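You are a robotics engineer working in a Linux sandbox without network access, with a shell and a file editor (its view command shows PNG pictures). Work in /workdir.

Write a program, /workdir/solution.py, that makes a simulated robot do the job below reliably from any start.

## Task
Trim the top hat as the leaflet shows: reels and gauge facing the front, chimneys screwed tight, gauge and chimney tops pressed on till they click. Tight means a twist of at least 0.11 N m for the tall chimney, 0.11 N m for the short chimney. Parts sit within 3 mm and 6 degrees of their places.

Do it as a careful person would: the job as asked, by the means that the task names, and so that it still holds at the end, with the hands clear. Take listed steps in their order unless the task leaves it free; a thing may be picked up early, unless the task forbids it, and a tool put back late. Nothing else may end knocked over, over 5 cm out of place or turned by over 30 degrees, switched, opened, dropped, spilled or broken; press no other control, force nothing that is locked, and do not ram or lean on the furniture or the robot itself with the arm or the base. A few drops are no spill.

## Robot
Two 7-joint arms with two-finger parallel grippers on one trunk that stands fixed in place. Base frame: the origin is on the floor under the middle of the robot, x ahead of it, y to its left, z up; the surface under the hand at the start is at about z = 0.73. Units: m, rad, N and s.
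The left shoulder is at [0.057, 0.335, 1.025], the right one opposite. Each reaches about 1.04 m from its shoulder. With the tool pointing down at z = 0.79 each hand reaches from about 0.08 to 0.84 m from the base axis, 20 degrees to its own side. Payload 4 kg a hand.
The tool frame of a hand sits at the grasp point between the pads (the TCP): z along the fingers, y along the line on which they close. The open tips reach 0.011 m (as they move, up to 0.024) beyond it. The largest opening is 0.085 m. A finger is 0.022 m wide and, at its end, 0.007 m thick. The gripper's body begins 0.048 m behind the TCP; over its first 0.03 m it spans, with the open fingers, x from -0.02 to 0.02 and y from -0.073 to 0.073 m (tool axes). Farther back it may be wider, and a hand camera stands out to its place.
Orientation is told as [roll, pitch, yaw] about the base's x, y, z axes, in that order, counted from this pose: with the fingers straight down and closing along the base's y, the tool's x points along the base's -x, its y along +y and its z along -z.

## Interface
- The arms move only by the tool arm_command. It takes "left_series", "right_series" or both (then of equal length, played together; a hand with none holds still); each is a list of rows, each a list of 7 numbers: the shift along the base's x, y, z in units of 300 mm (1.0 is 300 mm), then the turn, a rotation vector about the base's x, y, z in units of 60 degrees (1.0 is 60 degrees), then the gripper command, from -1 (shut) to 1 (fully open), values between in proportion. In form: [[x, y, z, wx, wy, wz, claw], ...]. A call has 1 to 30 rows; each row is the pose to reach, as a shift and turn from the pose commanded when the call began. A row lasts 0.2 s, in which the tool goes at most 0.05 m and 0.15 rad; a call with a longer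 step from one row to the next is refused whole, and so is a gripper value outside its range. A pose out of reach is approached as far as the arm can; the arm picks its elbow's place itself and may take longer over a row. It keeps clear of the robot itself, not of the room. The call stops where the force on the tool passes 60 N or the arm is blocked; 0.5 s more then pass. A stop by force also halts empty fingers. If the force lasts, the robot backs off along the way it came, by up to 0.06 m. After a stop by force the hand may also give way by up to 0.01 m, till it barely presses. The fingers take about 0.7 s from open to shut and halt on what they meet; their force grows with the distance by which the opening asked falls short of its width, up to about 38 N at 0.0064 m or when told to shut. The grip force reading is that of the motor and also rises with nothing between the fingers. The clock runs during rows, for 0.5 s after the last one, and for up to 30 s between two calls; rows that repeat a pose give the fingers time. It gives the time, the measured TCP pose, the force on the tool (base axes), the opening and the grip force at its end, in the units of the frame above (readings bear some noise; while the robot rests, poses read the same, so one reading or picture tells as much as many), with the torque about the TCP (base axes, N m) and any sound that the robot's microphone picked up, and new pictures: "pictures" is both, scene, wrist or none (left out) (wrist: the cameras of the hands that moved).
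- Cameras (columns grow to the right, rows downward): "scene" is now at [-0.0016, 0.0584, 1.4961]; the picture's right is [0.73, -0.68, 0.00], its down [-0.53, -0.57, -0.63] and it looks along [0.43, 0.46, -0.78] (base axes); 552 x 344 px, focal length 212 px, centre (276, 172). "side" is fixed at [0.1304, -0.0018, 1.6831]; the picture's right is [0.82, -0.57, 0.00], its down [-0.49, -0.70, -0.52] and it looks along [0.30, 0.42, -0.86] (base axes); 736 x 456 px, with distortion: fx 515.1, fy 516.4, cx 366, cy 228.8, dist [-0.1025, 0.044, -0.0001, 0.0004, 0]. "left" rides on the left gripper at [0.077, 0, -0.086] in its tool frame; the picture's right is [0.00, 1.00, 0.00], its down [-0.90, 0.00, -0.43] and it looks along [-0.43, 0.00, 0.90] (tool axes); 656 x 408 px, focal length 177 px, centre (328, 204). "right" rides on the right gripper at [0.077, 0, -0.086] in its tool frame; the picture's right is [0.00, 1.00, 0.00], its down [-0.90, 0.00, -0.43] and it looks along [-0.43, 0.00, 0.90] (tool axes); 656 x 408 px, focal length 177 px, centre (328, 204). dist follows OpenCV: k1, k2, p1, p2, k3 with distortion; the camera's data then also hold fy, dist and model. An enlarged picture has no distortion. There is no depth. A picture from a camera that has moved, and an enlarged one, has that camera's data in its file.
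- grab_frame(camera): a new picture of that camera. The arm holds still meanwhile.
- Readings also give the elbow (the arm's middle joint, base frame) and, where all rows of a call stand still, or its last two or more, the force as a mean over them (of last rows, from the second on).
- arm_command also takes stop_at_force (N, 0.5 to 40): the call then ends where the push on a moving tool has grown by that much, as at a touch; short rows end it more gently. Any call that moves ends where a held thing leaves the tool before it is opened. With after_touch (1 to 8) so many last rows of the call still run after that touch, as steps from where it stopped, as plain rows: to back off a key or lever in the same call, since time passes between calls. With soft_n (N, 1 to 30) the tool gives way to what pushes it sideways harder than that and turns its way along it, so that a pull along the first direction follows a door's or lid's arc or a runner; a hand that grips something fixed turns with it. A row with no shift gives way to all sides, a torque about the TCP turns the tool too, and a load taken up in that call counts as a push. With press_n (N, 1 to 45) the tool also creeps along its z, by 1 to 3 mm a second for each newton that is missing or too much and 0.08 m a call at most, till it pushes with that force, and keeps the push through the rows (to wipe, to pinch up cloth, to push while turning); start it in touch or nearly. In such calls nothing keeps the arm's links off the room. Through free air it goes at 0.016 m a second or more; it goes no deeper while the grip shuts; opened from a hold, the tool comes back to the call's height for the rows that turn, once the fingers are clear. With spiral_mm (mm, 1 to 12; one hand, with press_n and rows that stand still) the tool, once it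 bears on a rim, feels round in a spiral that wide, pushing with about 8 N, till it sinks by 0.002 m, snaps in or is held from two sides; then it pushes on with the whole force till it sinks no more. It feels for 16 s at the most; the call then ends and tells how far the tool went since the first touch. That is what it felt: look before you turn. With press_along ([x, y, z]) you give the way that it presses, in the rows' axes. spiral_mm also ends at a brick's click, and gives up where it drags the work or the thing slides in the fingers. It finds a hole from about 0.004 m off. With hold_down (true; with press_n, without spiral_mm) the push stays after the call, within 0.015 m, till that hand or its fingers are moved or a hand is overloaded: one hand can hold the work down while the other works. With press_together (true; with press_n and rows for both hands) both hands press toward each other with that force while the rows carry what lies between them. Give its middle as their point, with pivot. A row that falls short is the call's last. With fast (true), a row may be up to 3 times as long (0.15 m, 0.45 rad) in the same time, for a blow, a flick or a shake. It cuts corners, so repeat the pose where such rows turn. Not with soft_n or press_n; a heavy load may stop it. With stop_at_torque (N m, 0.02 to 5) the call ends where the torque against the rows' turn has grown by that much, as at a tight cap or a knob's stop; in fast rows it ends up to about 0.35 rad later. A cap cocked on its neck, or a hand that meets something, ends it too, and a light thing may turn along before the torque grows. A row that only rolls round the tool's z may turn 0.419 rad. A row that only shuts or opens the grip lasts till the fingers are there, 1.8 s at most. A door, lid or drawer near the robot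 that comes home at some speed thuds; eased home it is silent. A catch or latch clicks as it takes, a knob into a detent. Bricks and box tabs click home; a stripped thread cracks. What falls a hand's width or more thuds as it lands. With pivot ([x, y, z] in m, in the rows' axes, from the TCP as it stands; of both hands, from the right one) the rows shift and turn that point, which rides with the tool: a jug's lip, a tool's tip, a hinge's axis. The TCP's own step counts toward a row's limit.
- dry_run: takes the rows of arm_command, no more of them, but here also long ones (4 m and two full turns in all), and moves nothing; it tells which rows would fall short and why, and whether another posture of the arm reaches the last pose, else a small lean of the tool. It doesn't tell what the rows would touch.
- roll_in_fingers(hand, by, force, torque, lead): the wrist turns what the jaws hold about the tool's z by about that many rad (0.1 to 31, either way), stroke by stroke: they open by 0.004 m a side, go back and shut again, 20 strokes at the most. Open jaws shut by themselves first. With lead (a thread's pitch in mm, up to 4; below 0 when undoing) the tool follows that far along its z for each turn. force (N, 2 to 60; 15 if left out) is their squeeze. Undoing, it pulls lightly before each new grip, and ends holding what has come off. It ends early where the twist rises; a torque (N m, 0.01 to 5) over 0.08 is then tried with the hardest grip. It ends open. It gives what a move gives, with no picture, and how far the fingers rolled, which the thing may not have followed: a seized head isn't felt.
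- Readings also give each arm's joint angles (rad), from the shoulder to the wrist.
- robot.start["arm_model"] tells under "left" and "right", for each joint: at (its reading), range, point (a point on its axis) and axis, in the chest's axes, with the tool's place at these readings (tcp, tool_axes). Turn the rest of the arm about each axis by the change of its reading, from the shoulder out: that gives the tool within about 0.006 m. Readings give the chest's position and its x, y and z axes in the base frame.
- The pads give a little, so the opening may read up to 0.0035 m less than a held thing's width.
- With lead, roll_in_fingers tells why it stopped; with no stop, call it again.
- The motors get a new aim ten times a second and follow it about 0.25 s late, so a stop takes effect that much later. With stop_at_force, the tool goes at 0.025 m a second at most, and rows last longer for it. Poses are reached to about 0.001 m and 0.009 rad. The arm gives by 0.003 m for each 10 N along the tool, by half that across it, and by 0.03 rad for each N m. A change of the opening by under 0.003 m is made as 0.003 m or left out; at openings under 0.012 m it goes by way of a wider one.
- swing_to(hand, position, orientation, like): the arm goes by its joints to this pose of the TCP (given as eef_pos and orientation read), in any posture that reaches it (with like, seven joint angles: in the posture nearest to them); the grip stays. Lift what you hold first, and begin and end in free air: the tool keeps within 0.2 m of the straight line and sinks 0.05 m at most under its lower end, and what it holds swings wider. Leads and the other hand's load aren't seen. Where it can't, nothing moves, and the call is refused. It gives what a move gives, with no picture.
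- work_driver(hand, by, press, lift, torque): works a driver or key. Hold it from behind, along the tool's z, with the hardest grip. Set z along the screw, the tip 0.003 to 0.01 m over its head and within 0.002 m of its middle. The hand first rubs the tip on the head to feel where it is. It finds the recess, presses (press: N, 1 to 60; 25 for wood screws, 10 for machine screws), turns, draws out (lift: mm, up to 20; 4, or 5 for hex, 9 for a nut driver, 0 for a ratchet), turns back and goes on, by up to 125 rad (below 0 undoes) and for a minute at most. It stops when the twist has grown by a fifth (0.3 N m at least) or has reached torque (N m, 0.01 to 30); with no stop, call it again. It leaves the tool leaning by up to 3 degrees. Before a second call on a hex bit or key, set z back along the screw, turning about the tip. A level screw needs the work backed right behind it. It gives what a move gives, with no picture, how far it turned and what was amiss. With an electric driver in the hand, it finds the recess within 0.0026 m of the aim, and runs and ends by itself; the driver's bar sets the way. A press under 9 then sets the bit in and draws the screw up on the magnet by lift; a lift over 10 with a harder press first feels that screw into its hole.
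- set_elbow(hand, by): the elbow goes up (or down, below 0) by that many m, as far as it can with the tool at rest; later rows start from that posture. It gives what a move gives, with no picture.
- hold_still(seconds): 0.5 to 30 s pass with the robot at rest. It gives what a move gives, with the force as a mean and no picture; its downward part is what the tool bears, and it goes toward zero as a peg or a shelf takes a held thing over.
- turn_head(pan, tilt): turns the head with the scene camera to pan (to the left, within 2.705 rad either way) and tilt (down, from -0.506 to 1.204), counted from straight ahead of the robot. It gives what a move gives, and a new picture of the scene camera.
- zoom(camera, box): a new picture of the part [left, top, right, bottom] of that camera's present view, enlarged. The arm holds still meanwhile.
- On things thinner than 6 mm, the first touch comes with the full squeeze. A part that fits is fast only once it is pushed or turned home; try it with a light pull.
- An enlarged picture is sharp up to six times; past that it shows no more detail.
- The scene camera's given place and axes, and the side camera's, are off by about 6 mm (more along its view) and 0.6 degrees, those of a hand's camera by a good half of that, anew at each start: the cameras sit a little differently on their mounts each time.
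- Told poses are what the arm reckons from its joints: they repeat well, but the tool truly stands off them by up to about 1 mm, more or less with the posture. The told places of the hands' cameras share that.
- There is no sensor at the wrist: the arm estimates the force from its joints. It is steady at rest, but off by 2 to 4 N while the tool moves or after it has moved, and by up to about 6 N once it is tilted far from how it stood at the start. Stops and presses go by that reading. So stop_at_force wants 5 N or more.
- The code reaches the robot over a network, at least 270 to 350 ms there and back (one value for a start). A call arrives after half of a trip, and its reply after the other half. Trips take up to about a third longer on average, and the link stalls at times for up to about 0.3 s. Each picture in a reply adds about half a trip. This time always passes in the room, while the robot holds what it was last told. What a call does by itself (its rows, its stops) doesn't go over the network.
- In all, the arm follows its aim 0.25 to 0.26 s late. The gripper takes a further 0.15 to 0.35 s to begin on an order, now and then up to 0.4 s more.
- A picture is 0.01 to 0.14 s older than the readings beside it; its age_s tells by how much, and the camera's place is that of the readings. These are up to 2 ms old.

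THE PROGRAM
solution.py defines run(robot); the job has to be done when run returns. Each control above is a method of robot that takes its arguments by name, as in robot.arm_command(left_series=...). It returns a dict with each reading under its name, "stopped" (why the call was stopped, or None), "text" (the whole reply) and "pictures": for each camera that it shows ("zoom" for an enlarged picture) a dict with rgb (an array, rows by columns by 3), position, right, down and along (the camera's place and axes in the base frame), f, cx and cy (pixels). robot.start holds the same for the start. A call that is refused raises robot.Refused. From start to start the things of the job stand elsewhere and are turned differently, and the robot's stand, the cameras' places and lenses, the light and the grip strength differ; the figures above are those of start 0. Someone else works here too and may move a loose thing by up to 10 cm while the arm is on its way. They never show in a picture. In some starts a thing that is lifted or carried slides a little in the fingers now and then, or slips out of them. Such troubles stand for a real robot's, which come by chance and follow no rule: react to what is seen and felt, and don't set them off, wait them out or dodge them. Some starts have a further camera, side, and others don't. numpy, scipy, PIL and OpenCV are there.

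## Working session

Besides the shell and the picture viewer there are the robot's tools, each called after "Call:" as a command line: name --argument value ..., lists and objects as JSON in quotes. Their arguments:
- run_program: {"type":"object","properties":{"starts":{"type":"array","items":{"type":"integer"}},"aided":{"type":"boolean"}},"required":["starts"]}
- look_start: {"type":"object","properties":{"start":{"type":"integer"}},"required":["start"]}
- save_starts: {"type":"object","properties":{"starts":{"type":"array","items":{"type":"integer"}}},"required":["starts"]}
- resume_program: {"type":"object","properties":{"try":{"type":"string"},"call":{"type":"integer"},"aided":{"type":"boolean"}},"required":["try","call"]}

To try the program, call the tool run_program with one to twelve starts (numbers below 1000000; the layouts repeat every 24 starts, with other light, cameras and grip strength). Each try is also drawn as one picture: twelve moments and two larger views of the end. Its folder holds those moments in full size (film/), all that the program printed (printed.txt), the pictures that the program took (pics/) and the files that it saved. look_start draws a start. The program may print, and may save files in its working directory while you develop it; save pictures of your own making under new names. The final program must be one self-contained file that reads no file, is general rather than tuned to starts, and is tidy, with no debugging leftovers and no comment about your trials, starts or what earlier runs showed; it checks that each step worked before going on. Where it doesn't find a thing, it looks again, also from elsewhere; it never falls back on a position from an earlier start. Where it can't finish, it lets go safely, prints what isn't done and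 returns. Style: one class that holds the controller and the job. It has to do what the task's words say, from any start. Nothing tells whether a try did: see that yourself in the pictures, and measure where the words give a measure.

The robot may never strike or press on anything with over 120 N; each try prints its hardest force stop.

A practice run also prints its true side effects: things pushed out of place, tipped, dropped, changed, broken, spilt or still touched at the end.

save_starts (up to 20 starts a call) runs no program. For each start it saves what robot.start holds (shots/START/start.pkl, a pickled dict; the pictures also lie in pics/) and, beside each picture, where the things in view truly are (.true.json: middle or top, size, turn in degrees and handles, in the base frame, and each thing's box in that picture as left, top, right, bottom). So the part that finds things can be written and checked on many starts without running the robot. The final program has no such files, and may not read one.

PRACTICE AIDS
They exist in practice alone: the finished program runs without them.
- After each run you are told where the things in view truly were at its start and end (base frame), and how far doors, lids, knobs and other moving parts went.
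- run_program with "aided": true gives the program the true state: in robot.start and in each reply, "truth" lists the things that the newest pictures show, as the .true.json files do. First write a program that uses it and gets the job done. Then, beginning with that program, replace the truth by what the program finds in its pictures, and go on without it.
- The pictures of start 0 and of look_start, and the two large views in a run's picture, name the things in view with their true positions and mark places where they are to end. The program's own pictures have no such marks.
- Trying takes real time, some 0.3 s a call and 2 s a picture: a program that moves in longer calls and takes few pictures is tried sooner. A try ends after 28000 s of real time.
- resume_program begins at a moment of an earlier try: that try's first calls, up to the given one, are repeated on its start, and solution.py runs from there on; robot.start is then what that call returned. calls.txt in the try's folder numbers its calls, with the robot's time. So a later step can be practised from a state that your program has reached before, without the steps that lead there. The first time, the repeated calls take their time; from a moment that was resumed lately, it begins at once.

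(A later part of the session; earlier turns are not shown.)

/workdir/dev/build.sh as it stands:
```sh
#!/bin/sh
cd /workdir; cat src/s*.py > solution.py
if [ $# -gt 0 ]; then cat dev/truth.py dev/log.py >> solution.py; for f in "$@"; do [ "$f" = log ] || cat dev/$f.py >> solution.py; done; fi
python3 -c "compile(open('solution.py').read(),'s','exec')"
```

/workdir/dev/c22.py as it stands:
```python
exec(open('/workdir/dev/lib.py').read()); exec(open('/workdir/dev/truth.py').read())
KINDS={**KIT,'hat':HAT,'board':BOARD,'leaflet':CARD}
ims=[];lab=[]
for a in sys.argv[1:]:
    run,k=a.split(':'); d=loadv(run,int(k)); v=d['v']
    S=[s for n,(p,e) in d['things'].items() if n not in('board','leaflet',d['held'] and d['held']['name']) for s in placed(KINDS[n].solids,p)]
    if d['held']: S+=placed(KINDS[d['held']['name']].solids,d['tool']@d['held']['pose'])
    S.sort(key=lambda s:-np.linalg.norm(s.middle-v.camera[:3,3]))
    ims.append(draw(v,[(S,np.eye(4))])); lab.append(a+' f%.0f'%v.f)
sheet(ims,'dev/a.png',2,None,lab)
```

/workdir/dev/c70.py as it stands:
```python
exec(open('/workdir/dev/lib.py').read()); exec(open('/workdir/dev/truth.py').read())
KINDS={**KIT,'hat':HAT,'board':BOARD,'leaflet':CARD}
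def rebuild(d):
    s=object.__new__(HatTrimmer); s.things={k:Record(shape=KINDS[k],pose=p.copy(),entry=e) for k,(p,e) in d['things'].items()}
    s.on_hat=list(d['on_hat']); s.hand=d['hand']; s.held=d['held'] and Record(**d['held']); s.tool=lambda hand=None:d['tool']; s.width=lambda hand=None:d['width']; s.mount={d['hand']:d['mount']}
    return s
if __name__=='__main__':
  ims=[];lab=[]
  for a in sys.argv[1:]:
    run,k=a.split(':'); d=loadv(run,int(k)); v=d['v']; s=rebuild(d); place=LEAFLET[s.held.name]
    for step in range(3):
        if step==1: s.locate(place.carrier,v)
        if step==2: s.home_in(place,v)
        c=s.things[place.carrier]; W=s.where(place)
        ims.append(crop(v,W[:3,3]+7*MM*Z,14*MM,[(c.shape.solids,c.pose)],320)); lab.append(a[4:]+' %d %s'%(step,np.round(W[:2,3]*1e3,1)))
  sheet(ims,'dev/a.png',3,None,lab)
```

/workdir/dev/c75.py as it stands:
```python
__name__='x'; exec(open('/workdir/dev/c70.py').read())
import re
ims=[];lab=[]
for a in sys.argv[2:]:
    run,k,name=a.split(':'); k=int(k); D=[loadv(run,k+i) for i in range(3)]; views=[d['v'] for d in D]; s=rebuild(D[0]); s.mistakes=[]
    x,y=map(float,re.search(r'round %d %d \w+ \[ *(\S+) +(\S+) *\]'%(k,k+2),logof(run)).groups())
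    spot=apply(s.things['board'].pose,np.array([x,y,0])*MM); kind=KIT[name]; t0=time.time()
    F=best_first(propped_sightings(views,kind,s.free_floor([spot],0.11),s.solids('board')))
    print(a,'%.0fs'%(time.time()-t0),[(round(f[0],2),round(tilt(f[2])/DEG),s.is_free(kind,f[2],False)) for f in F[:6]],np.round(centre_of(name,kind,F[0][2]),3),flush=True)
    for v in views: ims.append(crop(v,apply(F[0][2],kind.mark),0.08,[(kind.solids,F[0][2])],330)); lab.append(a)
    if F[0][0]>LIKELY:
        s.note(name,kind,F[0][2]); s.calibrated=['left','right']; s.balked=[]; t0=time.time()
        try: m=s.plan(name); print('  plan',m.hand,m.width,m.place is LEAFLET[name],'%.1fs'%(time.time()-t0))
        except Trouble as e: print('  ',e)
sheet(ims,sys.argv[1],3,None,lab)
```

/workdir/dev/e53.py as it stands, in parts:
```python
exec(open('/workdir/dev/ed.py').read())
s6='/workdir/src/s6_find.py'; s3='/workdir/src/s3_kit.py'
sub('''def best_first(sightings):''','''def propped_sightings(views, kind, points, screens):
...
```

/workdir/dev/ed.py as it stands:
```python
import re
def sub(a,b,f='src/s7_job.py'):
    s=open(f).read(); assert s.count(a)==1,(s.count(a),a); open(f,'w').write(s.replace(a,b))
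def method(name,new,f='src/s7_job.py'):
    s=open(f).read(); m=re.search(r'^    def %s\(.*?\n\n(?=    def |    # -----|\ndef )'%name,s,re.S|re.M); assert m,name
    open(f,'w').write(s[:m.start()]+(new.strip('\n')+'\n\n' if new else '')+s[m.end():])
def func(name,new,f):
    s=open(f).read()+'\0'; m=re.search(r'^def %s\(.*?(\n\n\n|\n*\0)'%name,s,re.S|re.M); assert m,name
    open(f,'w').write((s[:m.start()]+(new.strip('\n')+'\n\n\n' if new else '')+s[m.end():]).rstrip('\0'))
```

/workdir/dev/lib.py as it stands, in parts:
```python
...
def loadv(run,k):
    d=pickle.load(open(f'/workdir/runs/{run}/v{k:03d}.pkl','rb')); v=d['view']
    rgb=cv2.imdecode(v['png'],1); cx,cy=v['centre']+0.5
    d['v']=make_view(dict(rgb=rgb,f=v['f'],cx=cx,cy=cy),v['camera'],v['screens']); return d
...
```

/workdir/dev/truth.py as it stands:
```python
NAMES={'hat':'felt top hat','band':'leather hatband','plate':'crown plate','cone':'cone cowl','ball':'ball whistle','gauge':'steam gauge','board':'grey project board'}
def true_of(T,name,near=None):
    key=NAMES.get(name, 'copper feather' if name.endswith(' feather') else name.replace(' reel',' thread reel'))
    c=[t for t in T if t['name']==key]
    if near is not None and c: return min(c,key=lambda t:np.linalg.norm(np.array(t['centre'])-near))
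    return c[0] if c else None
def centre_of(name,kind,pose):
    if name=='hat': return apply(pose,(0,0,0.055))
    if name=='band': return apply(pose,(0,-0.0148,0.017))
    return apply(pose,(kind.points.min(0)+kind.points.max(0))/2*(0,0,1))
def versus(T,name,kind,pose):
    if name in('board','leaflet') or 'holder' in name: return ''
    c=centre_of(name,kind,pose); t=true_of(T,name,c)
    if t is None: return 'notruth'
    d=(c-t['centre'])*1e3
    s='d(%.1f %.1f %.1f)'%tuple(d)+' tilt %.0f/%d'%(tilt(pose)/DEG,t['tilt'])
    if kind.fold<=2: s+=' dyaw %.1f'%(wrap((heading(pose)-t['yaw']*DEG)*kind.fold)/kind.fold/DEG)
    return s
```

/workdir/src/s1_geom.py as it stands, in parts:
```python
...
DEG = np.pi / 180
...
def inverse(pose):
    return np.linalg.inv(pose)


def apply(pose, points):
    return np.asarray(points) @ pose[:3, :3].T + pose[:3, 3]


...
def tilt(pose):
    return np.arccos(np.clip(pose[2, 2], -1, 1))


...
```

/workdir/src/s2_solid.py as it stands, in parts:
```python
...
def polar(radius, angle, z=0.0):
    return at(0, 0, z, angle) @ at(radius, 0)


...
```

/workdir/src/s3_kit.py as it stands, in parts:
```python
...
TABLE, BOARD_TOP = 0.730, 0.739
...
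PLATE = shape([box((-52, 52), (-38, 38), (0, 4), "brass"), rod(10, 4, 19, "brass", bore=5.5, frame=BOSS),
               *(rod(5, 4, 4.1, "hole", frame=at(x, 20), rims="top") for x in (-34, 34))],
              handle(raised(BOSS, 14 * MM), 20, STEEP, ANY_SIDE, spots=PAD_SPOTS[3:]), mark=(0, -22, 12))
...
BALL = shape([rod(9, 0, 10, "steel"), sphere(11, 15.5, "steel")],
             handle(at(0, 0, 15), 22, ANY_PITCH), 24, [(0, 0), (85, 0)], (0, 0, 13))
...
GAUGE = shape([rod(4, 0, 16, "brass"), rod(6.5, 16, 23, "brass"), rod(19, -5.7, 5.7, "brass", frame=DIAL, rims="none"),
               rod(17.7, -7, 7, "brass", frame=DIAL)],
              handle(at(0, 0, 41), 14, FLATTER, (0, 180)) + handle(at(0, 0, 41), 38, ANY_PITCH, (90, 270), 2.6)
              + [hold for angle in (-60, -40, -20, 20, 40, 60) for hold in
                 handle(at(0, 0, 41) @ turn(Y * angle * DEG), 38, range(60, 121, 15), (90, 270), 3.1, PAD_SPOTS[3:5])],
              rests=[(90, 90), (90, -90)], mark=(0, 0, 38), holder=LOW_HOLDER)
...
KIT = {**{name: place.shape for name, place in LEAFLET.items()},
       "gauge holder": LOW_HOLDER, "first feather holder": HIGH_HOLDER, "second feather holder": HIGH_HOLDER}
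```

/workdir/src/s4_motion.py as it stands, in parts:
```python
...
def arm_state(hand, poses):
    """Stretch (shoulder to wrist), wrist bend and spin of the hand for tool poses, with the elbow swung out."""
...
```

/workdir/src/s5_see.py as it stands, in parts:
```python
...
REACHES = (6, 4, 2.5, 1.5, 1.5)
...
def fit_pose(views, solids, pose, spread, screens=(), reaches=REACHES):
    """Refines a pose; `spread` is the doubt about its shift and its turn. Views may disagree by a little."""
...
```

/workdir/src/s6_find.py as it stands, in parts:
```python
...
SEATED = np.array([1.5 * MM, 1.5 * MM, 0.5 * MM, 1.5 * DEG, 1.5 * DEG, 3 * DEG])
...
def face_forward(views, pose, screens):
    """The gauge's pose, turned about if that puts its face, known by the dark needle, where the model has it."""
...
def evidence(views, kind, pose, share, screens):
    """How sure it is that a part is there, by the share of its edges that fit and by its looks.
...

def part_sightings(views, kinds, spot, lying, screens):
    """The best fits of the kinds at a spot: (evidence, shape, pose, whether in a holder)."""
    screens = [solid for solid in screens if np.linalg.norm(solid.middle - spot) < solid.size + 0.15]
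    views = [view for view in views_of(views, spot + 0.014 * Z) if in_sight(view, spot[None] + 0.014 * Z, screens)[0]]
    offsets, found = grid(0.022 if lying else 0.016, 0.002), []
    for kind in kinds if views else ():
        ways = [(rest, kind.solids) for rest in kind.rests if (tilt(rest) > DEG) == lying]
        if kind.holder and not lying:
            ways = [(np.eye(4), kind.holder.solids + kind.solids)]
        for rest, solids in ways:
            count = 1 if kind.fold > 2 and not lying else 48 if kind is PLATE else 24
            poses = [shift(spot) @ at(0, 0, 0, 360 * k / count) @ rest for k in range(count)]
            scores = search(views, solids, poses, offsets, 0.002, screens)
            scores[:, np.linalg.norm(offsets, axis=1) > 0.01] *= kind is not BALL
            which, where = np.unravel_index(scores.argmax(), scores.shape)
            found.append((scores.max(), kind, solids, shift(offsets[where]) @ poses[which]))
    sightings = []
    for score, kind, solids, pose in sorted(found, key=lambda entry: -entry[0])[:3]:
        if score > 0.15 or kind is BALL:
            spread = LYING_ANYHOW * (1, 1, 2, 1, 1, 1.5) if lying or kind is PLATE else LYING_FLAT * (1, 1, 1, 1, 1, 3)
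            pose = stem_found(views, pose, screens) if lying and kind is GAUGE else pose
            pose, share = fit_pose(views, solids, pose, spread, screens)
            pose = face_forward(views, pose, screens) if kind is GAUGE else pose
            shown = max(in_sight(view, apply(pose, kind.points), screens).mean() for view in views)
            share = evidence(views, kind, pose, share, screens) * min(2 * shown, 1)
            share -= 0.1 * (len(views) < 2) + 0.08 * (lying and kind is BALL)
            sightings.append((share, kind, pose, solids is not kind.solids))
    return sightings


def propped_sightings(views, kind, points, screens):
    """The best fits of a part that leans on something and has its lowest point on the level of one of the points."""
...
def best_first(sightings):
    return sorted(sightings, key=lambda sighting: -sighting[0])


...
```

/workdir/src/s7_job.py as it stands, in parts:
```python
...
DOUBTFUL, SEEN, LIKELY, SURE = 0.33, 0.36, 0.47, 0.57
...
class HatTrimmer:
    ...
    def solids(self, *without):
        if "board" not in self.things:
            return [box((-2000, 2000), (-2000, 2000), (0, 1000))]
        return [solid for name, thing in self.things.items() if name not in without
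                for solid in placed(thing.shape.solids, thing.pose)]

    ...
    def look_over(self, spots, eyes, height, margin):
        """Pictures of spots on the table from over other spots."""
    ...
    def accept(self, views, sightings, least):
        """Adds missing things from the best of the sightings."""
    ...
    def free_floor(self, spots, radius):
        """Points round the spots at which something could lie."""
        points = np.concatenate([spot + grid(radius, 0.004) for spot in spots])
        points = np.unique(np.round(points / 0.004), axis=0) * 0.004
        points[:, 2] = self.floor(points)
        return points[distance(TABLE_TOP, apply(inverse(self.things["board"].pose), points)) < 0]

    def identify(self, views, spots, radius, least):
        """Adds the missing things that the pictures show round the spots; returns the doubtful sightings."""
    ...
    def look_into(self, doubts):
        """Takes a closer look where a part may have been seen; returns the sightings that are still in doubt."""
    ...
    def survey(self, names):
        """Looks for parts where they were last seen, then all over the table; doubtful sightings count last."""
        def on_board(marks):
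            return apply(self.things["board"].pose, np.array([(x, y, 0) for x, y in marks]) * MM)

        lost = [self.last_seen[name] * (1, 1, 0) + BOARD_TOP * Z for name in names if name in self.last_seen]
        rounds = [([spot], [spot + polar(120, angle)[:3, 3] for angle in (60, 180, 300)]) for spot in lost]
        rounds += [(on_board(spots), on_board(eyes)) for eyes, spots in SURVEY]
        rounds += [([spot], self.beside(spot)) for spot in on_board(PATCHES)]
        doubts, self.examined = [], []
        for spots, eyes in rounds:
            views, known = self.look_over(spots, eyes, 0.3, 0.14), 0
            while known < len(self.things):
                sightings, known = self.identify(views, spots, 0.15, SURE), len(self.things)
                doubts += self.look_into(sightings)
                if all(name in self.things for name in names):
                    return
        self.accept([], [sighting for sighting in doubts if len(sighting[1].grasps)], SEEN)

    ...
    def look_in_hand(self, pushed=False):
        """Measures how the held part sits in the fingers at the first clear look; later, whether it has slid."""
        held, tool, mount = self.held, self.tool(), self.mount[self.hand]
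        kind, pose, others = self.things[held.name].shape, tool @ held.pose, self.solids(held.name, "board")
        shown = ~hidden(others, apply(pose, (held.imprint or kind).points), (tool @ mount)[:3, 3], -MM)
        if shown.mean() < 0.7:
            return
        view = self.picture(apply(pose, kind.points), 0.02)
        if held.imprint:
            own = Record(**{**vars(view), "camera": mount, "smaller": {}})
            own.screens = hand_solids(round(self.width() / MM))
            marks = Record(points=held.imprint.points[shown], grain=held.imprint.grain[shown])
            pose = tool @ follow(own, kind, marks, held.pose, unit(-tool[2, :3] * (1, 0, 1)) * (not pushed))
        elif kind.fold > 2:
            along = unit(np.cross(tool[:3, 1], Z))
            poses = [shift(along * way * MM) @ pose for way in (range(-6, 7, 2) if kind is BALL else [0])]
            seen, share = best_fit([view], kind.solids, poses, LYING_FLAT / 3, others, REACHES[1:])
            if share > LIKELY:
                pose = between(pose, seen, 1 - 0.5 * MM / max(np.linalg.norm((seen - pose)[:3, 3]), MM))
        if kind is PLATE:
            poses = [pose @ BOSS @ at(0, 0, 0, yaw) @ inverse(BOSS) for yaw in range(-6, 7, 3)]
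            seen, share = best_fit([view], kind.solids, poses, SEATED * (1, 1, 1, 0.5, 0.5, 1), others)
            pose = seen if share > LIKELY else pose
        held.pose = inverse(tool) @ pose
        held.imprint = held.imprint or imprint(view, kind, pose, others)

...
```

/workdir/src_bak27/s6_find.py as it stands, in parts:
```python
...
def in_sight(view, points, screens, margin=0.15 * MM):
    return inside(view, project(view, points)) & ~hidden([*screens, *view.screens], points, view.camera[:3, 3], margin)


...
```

```bash
cd /workdir; cat > dev/e54.py <<'E'
exec(open('/workdir/dev/ed.py').read())
s6='/workdir/src/s6_find.py'; s3='/workdir/src/s3_kit.py'
sub('''        pose = face_forward(views, pose, screens) if kind is GAUGE else pose
        shown = max(in_sight(view, apply(pose, kind.points), screens).mean() for view in views)
        found.append((evidence(views, kind, pose, share, screens) * min(2 * shown, 1), kind, pose, False))
    return found
''','''        if kind is PLATE:
            share = min(share, 0.1 + fit_pose(views, kind.solids[1:], pose, SEATED / 9, screens, REACHES[-1:])[1])
        found.append(sighting(views, kind, pose, share, screens))
    return found
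''',s6)
sub('''            pose = face_forward(views, pose, screens) if kind is GAUGE else pose
            shown = max(in_sight(view, apply(pose, kind.points), screens).mean() for view in views)
            share = evidence(views, kind, pose, share, screens) * min(2 * shown, 1)
            share -= 0.1 * (len(views) < 2) + 0.08 * (lying and kind is BALL)
            sightings.append((share, kind, pose, solids is not kind.solids))
''','''            sightings.append(sighting(views, kind, pose, share, screens, solids is not kind.solids))
''',s6)
sub('''def part_sightings(views, kinds, spot, lying, screens):
    """The best fits of the kinds at a spot: (evidence, shape, pose, whether in a holder)."""
''','''def sighting(views, kind, pose, share, screens, standing=False):
    """What a fit comes to: (evidence, shape, pose, whether in a holder)."""
    pose = face_forward(views, pose, screens) if kind is GAUGE else pose
    shown = max(in_sight(view, apply(pose, kind.points), screens).mean() for view in views)
    share = evidence(views, kind, pose, share, screens) * min(2 * shown, 1)
    return share - 0.1 * (len(views) < 2) - 0.08 * (kind is BALL and tilt(pose) > 40 * DEG), kind, pose, standing


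def part_sightings(views, kinds, spot, lying, screens):
    """The best fits of the kinds at a spot."""
''',s6)
sub('''    return sorted(sightings, key=lambda sighting: -sighting[0])''','''    return sorted(sightings, key=lambda entry: -entry[0])''',s6)
sub('''        lost = [self.last_seen[name] * (1, 1, 0) + BOARD_TOP * Z for name in names if name in self.last_seen]
        rounds = [([spot], [spot + polar(120, angle)[:3, 3] for angle in (60, 180, 300)]) for spot in lost]
''','''        lost = [name for name in names if name in self.last_seen]
        rounds = [([spot], [spot + polar(120, angle)[:3, 3] for angle in (60, 180, 300)])
                  for spot in (self.last_seen[name] * (1, 1, 0) + BOARD_TOP * Z for name in lost)]
''')
sub('''        for spots, eyes in rounds:
            views, known = self.look_over(spots, eyes, 0.3, 0.14), 0
            while known < len(self.things):
                sightings, known = self.identify(views, spots, 0.15, SURE), len(self.things)
                doubts += self.look_into(sightings)
                if all(name in self.things for name in names):
                    return
''','''        for (spots, eyes), dropped in itertools.zip_longest(rounds, lost):
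            views, known = self.look_over(spots, eyes, 0.3, 0.14), 0
            while known < len(self.things):
                sightings, known = self.identify(views, spots, 0.15, SURE), len(self.things)
                doubts += self.look_into(sightings)
                if views and dropped and dropped not in self.things:
                    points = self.free_floor(spots, 0.11)
                    self.accept(views, propped_sightings(views, KIT[dropped], points, self.solids("board")), LIKELY)
                if all(name in self.things for name in names):
                    return
''')
E
python3 dev/e54.py; python3 - <<'E'
import re
f='/workdir/src/s7_job.py'; t=open(f).read()
print(len(re.findall(r'\bsighting\b',t)))
t=re.sub(r'\bsighting\b(?=[\[\)]| for| in)', 'seen', t); open(f,'w').write(t)
E
grep -n "seen for\|seen in\|seen\[[01]\]\|\*seen\|\bsighting\b" src/s7_job.py
sed -i 's/s.mistakes=\[\]/s.mistakes=[]; s.last_seen={}/' dev/c75.py
export OMP_NUM_THREADS=1; python3 dev/c75.py dev/a.png 050_start23:75:plate '050_start23:75:gauge' > dev/o1.txt 2>&1 & python3 dev/c75.py dev/b.png 050_start16:187:plate '050_start16:187:short chimney'; wait; cat dev/o1.txt;  grep -E "^\[(549|55[0-3])\|" runs/050_start18/log.txt; sed -n 549,554p runs/050_start18/calls.txt; grep -n "def paced" -A16 src/s4*.py
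```

```text
12
388:                    found = [self.settle(*seen) for seen in
390:                    self.accept(views, [seen for seen in found if len(seen[1].grasps)], SURE)
393:        return [seen for seen in best_first(sightings) if seen[0] > DOUBTFUL]
396:        """A sighting, with its pose set flat on what lies under it if it is nearly so."""
434:        self.accept([], [seen for seen in doubts if len(seen[1].grasps)], SEEN)
050_start16:187:plate 30s [(np.float64(0.26), 1, True), (np.float64(0.22), 39, True), (np.float64(0.21), 24, True), (np.float64(0.21), 22, np.False_), (np.float64(0.2), 52, True), (np.float64(0.19), 28, np.False_)] [0.517 0.38  0.759]
050_start16:187:short chimney 27s [(np.float64(0.49), 85, True), (np.float64(0.46), 86, True), (np.float64(0.45), 86, True), (np.float64(0.38), 96, True), (np.float64(0.38), 96, True), (np.float64(0.38), 96, True)] [0.577 0.232 0.745]
  plan left 0.0275 False 2.0s
050_start23:75:plate 31s [(np.float64(0.63), 26, True), (np.float64(0.63), 26, True), (np.float64(0.63), 26, True), (np.float64(0.63), 26, True), (np.float64(0.63), 26, True), (np.float64(0.63), 26, True)] [ 0.622 -0.12   0.771]
  plan right 0.02 True 0.1s
050_start23:75:gauge 25s [(np.float64(0.36), 60, np.False_), (np.float64(0.32), 62, np.False_), (np.float64(0.32), 62, np.False_), (np.float64(0.31), 62, np.False_), (np.float64(0.31), 62, np.False_), (np.float64(0.31), 62, np.False_)] [ 0.679 -0.031  0.761]
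[549|1258]   locate v157 gauge True 0.68 0.69 0.62 moved [-0.8  0.1  0. ] -0.8 err 
[553|1265] TROUBLE the fingers didn't get hold of the gauge
[553|1265] BRING gauge
[553|1265] PLAN gauge right lean 30/30 w 38.0  0.1s
549 1258.5 s zoom
550 1259.9 s arm_command
551 1262.3 s arm_command
552 1263.4 s arm_command
553 1265.0 s arm_command
554 1267.1 s set_elbow
109:def paced(poses, speed, rate):
110-    """Poses 0.2 s apart along a path, at most at that speed and turning rate, easing in and out."""
111-    steps = [difference(a, b) for a, b in zip(poses, poses[1:])]
112-    cost = np.cumsum([0] + [max(np.linalg.norm(d) / speed, np.linalg.norm(w) / rate, 1e-9) / 0.2
113-                            for d, w in steps])
114-    count = int(np.ceil(cost[-1] + 1)) if cost[-1] > 0.5 else 1
115-    weights = np.ones(count)
116-    weights[[0, -1]] = 0.5
117-    rows = []
118-    for mark in np.cumsum(weights) / weights.sum() * cost[-1]:
119-        i = min(np.searchsorted(cost, mark), len(cost) - 1)
120-        rows.append(between(poses[i - 1], poses[i], (mark - cost[i - 1]) / (cost[i] - cost[i - 1])))
121-    return rows
122-
123-
124-def leaning(lean, azimuth, yaw):
125-    """A tool orientation whose wrist leans toward the azimuth."""
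```

```bash
cd /workdir; python3 - <<'E'
exec(open('/workdir/dev/ed.py').read())
sub('''                    points = self.free_floor(spots, 0.11)
                    self.accept(views, propped_sightings(views, KIT[dropped], points, self.solids("board")), LIKELY)
''','''                    propped = propped_sightings(views, KIT[dropped], self.free_floor(spots, 0.11), self.solids("board"))
                    self.accept(views, propped, SURE)
                    doubts += [seen for seen in propped if seen[0] > LIKELY]
''')
E
for f in runs/04[0-6]*/log.txt runs/050*/log.txt; do grep -A3 "PLAN gauge" $f | grep -v swing| awk -v f=$f '/PLAN/{p=$0} /grip|TROUBLE/{if(p) print f,p,"=>",$0; p=""}' | cut -c6-150; done; cat > dev/c76.py <<'E'
__name__='x'; exec(open('/workdir/dev/c70.py').read())
for run,k in (('050_start18',157),('050_start19',108),('050_start17',144)):
    d=loadv(run,k); s=rebuild(d); print(d['by'],d['hand'],d['width'],np.round(inverse(s.things['gauge'].pose)@d['tool'],3), arm_state(d['hand'],d['tool']))
E
python3 dev/c76.py; python3 dev/c22.py 050_start18:157 050_start19:108
```

```text
040_start29/log.txt [657|1267] PLAN gauge left lean 30/30 w 38.0  0.1s => [662|1276]   grip 37.7
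040_start34/log.txt [431|1049] PLAN gauge right lean 20/20 w 14.0  0.1s => [436|1058]   grip 14.0
040_start35/log.txt [307|807] PLAN gauge left lean 29/60 w 38.0 (stop) 0.8s => [312|820]   grip 37.5
040_start35/log.txt [322|840] PLAN gauge left lean 0/0 w 38.0  0.2s => [325|850] TROUBLE the gauge isn't where it was
041_start52/log.txt [400|945] PLAN gauge right lean 30/30 w 14.0  0.1s => [408|968]   grip 14.0
041_start53/log.txt [391|1058] PLAN gauge right lean 20/20 w 14.0  0.1s => [398|1076]   grip 13.9
041_start54/log.txt [305|776] PLAN gauge left lean 0/0 w 14.0  0.3s => [310|786]   grip 14.0
041_start59/log.txt [324|875] PLAN gauge left lean 3/0 w 38.0 (stop) 2.1s => [329|886]   grip 38.0
041_start59/log.txt [337|900] PLAN gauge left lean 30/60 w 38.0 (stop) 1.0s => [343|914]   grip 38.0
041_start59/log.txt [353|934] PLAN gauge left lean 0/0 w 14.0  0.2s => [358|946]   grip 14.0
042_start73/log.txt [437|991] PLAN gauge left lean 0/0 w 14.0  0.3s => [443|1002]   grip 13.9
042_start74/log.txt [389|831] PLAN gauge right lean 30/30 w 14.0  0.1s => [396|848]   grip 14.1
042_start76/log.txt [407|867] PLAN gauge left lean 30/30 w 38.0  0.1s => [410|879] TROUBLE the gauge isn't where it was
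042_start76/log.txt [551|1379] PLAN gauge right lean 30/30 w 14.0  0.1s => [557|1388] TROUBLE the fingers didn't get hold of the gauge
042_start76/log.txt [557|1388] PLAN gauge left lean 30/30 w 38.0  0.0s => [563|1406]   grip 37.7
042_start79/log.txt [616|1316] PLAN gauge left lean 10/10 w 14.0  0.4s => [622|1329]   grip 14.0
046_start14/log.txt [409|975] PLAN gauge left lean 3/0 w 38.0 (stop) 1.8s => [415|992] TROUBLE the fingers didn't get hold of the gauge
046_start14/log.txt [415|992] PLAN gauge right lean 2/0 w 38.0 (stop) 1.1s => [422|1014]   grip 38.5
046_start14/log.txt [446|1079] PLAN gauge left lean 29/60 w 38.0  0.0s => [451|1096]   grip 38.0
046_start15/log.txt [455|995] PLAN gauge right lean 29/60 w 38.0 (stop) 1.1s => [462|1014]   grip 37.9
046_start15/log.txt [486|1062] PLAN gauge right lean 0/0 w 14.0 (stop) 0.9s => [492|1076]   grip 14.0
046_start15/log.txt [501|1092] PLAN gauge right lean 20/20 w 14.0  0.2s => [507|1105]   grip 14.0
050_start16/log.txt [473|1286] PLAN gauge left lean 10/10 w 14.0  0.4s => [479|1299]   grip 14.0
050_start17/log.txt [537|1220] PLAN gauge right lean 20/20 w 14.0  0.2s => [544|1238]   grip 14.0
050_start18/log.txt [547|1255] PLAN gauge right lean 20/20 w 14.0  0.1s => [553|1265] TROUBLE the fingers didn't get hold of the gauge
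050_start18/log.txt [553|1265] PLAN gauge right lean 30/30 w 38.0  0.1s => [559|1277]   grip 37.5
050_start19/log.txt [400|879] PLAN gauge left lean 20/20 w 14.0  0.1s => [406|890] TROUBLE the fingers didn't get hold of the gauge
050_start19/log.txt [406|890] PLAN gauge left lean 15/15 w 38.0  0.0s => [411|901]   grip 37.6
050_start20/log.txt [476|1096] PLAN gauge right lean 10/10 w 14.0  0.1s => [481|1104]   grip 14.0
050_start21/log.txt [389|1032] PLAN gauge left lean 10/10 w 14.0  0.4s => [395|1045]   grip 14.0
050_start22/log.txt [536|1169] PLAN gauge right lean 30/30 w 14.0  0.1s => [543|1187]   grip 14.1
['look_at', 'take_hold', 'pick', 'bring', 'bring'] right 0.024 [[-0.94   0.007 -0.342  0.02 ]
 [ 0.005  1.     0.006  0.   ]
 [ 0.342  0.004 -0.94   0.096]
 [ 0.     0.     0.     1.   ]] (np.float64(0.5953955652682452), np.float64(0.8762691807394268), np.float64(-0.23322754435510168))
['look_at', 'take_hold', 'pick', 'bring', 'bring'] left 0.024 [[-0.94   0.    -0.34   0.02 ]
 [ 0.002  1.    -0.004  0.   ]
 [ 0.34  -0.005 -0.94   0.096]
 [ 0.     0.     0.     1.   ]] (np.float64(0.7256515421814511), np.float64(1.560922355104216), np.float64(-1.508285558516322))
['look_at', 'press', 'press', 'advance', '<lambda>'] left 0.0 [[-0.076  0.997 -0.031 -0.151]
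 [ 0.936  0.082  0.342 -0.098]
 [ 0.344 -0.003 -0.939  0.211]
 [ 0.     0.     0.     1.   ]] (np.float64(0.6844955748800756), np.float64(1.2229589332258057), np.float64(-0.019879267397985862))
```

View /workdir/dev/a.png

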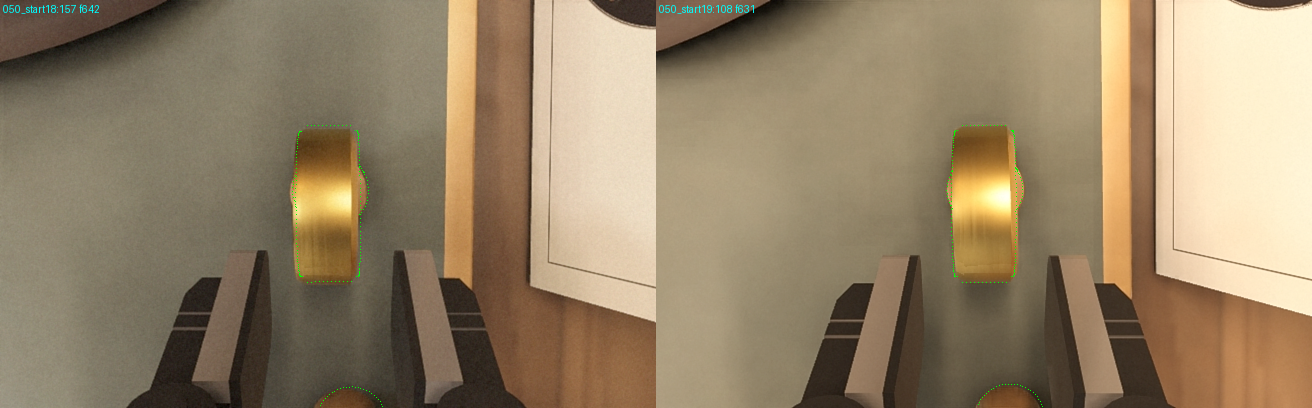

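```bash
cd /workdir; dev/build.sh log; (seq 0 11 | OMP_NUM_THREADS=1 timeout 400 xargs -P2 -n1 python3 dev/mock.py 2>&1 | tail -30); for s in 16 17 18 19 20 21 22; do grep -h "winds" runs/050_start$s/log.txt | sed -E 's/ [0-9]{2,3}[0-9]?\/[0-9.]+\/-?[0-9]+//; ' | awk -v s=$s '{n=0; o=""; for(i=3;i<=NF;i++){split($i,a,"/"); if(a[1]+0<20) o=o" "a[1]"/"a[2]}; print s,o}'; done; awk 'length>120' src/*.py
```

```text
0 cpu 15 sim 573 pics 91 band:l 15/15, redl:l 15/15, yell:l 15/15, grel:l 0/0, blul:l 0/0, purl:l 0/0, plae:l 0/0, shoy:l 0/0, screw:l 0 sw210 0s, taly:l 0/0, screw:l 0 sw210 0s, hat 0 0 1s, slid:l 0, cone:l 0/0, press:l 0, ball:l 0/0, press:l 0, gaue:l 0/0, press:l 0, rigr:l 0/0, lefr:l 10/10v
1 cpu 18 sim 597 pics 94 band:l 20/20, redl:l 15/15, yell:l 15/15, grel:l 0/0, blul:l 15/15(stop w28) 4s, blul:l 0/0, purl:l 0/0, plae:l 0/0, shoy:l 31/60v, screw:l 0 sw210 0s, taly:l 0/0, screw:l 0 sw210 0s, hat 0 0 1s, slid:l 0, cone:l 0/0, press:l 0, ball:l 0/0, press:l 0, gaue:l 0/0, press:l 0, rigr:l 0/0, lefr:l 10/10v
2 cpu 16 sim 628 pics 97 band:l 20/20, redl:l 0/0, yell:l 0/0, grel:l 0/0, blul:l 0/0, purl:l 0/0, plae:l 10/10, shoy:l 15/15, screw:l 15 sw135 0s, taly:l 15/15, screw:l 30 sw120 0s, hat 0 24 1s, slid:l 10, cone:l 15/15, press:l 10, ball:l 15/15, press:l 10, gaue:r 30/30, press:l 10, rigr:r 20/20, lefr:r 0/0(stop w2), lefr:l 40/40, slid:l 15
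3 cpu 16 sim 660 pics 99 band:l 50/50(stop w3), band:l 20/20, redl:l 15/15, yell:l 0/0, grel:l 0/0, blul:l 0/0, purl:l 0/0, plae:l 10/10, shoy:l 15/15, screw:r 15 sw135 0s, taly:r 15/15, screw:r 30 sw105 0s, hat 0 24 1s, slid:r 10, cone:r 15/15, press:r 20, ball:r 15/15, press:r 10, gaue:r 10/10, press:r 10, rigr:r 10/10, lefr:r 0/0(stop w2), lefr:l 40/40, slid:r 15
4 cpu 15 sim 679 pics 97 band:l 40/40, redl:l 30/30, yell:l 0/0, grel:l 0/0, blul:l 0/0, purl:l 0/0, plae:l 10/10, shoy:l 15/15, screw:l 30 sw105 0s, taly:l 30/30, screw:l 30 sw75 0s, hat 0 24 1s, slid:l 20, cone:l 30/30, press:l 20, ball:l 15/15, press:l 20, gaue:r 30/30, press:l 10, rigr:r 30/30, lefr:r 0/0(stop w2), lefr:l 40/40, slid:l 30
5 cpu 16 sim 675 pics 97 band:l 25/25, redl:l 15/15, yell:l 0/0, grel:l 0/0, blul:l 0/0, purl:l 0/0, plae:r 20/20, shoy:r 15/15, screw:l 15 sw105 0s, taly:l 15/15, screw:l 30 sw90 0s, hat 0 24 1s, slid:l 10, cone:l 15/15, press:l 20, ball:l 15/15, press:l 20, gaue:r 20/20, press:l 10, rigr:r 20/20, lefr:r 0/0(stop w2), lefr:l 40/40, slid:l 30
6 cpu 16 sim 590 pics 93 band:l 20/20(stop w57), band:l 20/20, redl:l 0/0, yell:l 15/15, grel:l 0/0, blul:l 0/0, purl:l 0/0, plae:l 0/0, shoy:l 0/0, screw:l 0 sw210 0s, taly:l 0/0, screw:l 0 sw210 0s, hat 0 0 1s, slid:l 0, cone:l 17/45v, press:l 0, ball:l 15/15, press:l 0, gaue:l 0/0, press:l 0, rigr:l 0/0, lefr:l 10/10v
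7 cpu 19 sim 620 pics 96 band:l 20/20(stop w57), band:l 15/15, redl:l 15/15, yell:l 15/15, grel:l 15/15, blul:l 15/15(stop w28) 4s, blul:l 0/0, purl:l 0/0, plae:l 0/0, shoy:l 0/0, screw:l 0 sw210 0s, taly:l 0/0, screw:l 0 sw210 0s, hat 0 0 1s, slid:l 0, cone:l 30/30, press:l 0, ball:l 0/0, press:l 0, gaue:l 0/0, press:l 0, rigr:l 0/0, lefr:l 10/10v
8 cpu 18 sim 692 pics 102 band:l 30/30(stop w3), band:l 20/20, redl:l 15/15, yell:l 0/0, grel:l 0/0, blul:l 0/0, purl:l 0/0, plae:l 10/10, shoy:l 1/1(stop w28) 2s, shoy:l 31/60v, screw:l 15 sw105 0s, taly:l 15/15, screw:l 30 sw90 0s, hat 0 24 0s, slid:l 10, cone:l 15/15, press:l 20, ball:l 15/15, press:l 20, gaue:r 20/20, press:l 10, rigr:r 20/20, lefr:r 0/0(stop w2), lefr:l 40/40, slid:l 30
9 cpu 24 sim 590 pics 93 band:l 15/15(stop w57), band:l 20/20, redl:l 15/15, yell:l 15/15, grel:l 0/0, blul:l 0/0, purl:l 0/0, plae:l 0/0, shoy:l 0/0, screw:l 0 sw210 0s, taly:l 0/0, screw:l 0 sw210 0s, hat 0 0 1s, slid:l 0, cone:l 15/15, travel 4s, travel 5s, press:l 0, ball:l 0/0, press:l 0, gaue:l 0/0, press:l 0, rigr:l 0/0, lefr:l 10/10v
10 cpu 16 sim 711 pics 99 band:l 40/40(stop w3), band:l 20/20, redl:l 15/15, yell:l 0/0, grel:l 0/0, blul:l 0/0, purl:l 0/0, plae:r 20/20, !reach[0.724 2.122 2.006], shoy:r 15/15, screw:r 15 sw105 0s, taly:r 30/30, screw:r 30 sw75 0s, hat 0 24 1s, slid:r 20, cone:r 30/30, press:l 20, ball:r 15/15, press:r 20, gaue:r 20/20, press:l 10, rigr:r 20/20, lefr:r 0/0(stop w2), lefr:l 40/40, slid:l 30
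11 cpu 19 sim 630 pics 98 band:l 20/20, redl:l 15/15, yell:l 15/15, grel:l 15/15, blul:l 15/15, purl:l 0/0, plae:l 0/0, shoy:l 34/60v, screw:l 0 sw210 0s, taly:l 0/0, screw:l 0 sw210 0s, hat 0 0 1s, slid:l 0, cone:l 0/0, press:l 0, ball:l 0/0, press:l 0, gaue:l 0/0(stop w38) 4s, gaue:l 30/60v(stop w38), gaue:l 0/0, press:l 0, rigr:l 0/0, lefr:l 10/10
16  12/27.3 12/26.9 12/28.1 12/28.1 12/28.1 12/28.1 12/28.1 12/28.1 12/28.1 12/28.1 12/28.1 12/28.1 12/28.1 12/27.7 12/27.7 12/26.9 1!/26.9 1!/26.9 0!/26.9
16  12/26.9 12/26.9 12/26.5 12/26.5 12/26.5 12/26.5 12/26.5 12/26.5 12/26.5 12/26.5 12/26.5 12/26.5 12/26.5 12/26.5 12/26.5 12/26.5 12/26.5 7!/26.9 1!/26.9 0!/26.9
17  12/27.9 12/27.6 12/26.8 12!/26.8 8!/26.8 0!/26.8 0!/26.8
17  12/25.2 12/25.2 12/25.2 3!/25.2 3!/25.2 12/25.2 12/25.2 12/25.2 13/25.2 7!/25.2 12/25.2 1!/25.2 12/25.2 12/25.2 1!/25.2 0!/25.2 1!/25.2
18  12/26.7 12/26.7 12/26.7 12/26.7 12/26.7 12/26.7 12/26.7 12/26.7 12/26.7 11/26.7 12/26.4 12/26.4 12/26.4 12/26.4 12/26.4 12/26.4 12/26.4 12/26.4 12/26.4 12/25.2 12/25.2 3!/24.9 2!/24.9 1!/24.9
18  12/24.9 12/25.2 12/24.9 12/24.9 12/24.9 12/24.9 12/24.9 12/25.2 12/25.2 12/25.2 12/25.2 12/25.2 12/25.2 12/25.2 12/25.2 12/25.2 12/25.2 12/25.2 8!/25.2 1!/25.2 1!/25.2
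19  12/27.5 12/27.5 12/27.5 11!/27.5 12/27.9 12/26.8 9!/26.8 1!/26.8 -0!/26.8
19  12/26.8 11!/26.8 11/26.8 12/27.5 12/27.5 12/26.4 1!/26.8 0!/26.8 12/27.9
20  12/27.6 12/27.6 12/26.9 12/26.9 12/26.9 12/26.9 12/26.9 9!/26.9 11/27.6 12/28.0
20  5!/25.2 12/25.2 12/25.2 12/25.2 12/25.2 12/25.2 12/25.2 12/25.2 8!/25.2 12/24.8 12/25.2 11!/25.2 4!/25.2 12/25.2 10!/25.2 3!/25.2 11/25.2 2!/24.8 6!/24.8 12/24.8 8!/25.2 12/25.2 12/25.2 10!/24.8 11/25.2 12/25.2 12/25.2 1!/25.2 1!/25.2 0!/25.2
21  12/26.3 12/26.3 12/28.0 12/28.0 12/26.9 1!/26.9 2!/26.9 0!/26.9
21  12/26.3 12/26.3 12/26.3 12/26.3 12/26.3 12/26.3 12/26.3 12/26.9 12/26.9 1!/26.9 12/26.9 1!/26.9 0!/26.9 11/28.0
22  12/26.4 12/26.4 12/26.4 12/26.8 12/26.8 12/26.8 12/26.8 12/26.8 12/26.8 12/26.8 12/27.3 12/26.8 12/26.8 5!/26.8 12/25.5 4!/24.9 12/25.3 12/25.3 7!/25.3 11/25.3 12/25.3 12/25.3 12/25.3 12/25.3 12/25.3 12/25.3 6!/25.3 2!/25.3 0!/25.3
22  12/25.3 12/25.3 12/25.3 12/25.3 12/25.3 12/25.3 12/25.3 12/25.3 12/25.3 12/25.3 12/25.3 12/25.3 12/25.3 12/25.3 12/25.5 12/25.5 12/25.5 12/25.3 8!/25.3 11!/25.5 11/25.3 1!/25.3 11/25.5 12/25.3 12/25.3 7!/25.3 9!/25.3 0!/25.3 1!/25.3
```

```bash
cd /workdir; ls; cp -r src src_bak51; grep -n "NIP" src/*.py; cat dev/build.sh; nproc
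```

```text
dev
pics
runs
shots
solution.py
src
src_bak27
src_bak32
src_bak38
src_bak39
src_bak40
src_bak41
src_bak43
src_bak46
src_bak50
start0
src/s7_job.py:4:LEAD, THREAD, NIP, BEARING, TWIST = 1.25 * MM / (2 * np.pi), 3.85 * MM, 12 * DEG, 0.7 * MM, 0.3
src/s7_job.py:881:        run_down = max((axis - thing.pose)[2, 3] / LEAD - 4 * NIP, 0)
src/s7_job.py:883:        for nips, by in enumerate([run_down / max(count, 1)] * count + [NIP] * 40, 1 - count):
src/s7_job.py:894:            stalled = nips > 2 and self.reply["stopped"] and sum(gains[-3:]) < NIP
src/s7_job.py:895:            if nips >= 0 and gains[-1] > NIP / 3:
src/s7_job.py:898:            followed = headings and wrap(headings[-3:][0] - headings[-1]) > NIP / 2
#!/bin/sh
cd /workdir; cat src/s*.py > solution.py
if [ $# -gt 0 ]; then cat dev/truth.py dev/log.py >> solution.py; for f in "$@"; do [ "$f" = log ] || cat dev/$f.py >> solution.py; done; fi
python3 -c "compile(open('solution.py').read(),'s','exec')"
2
```

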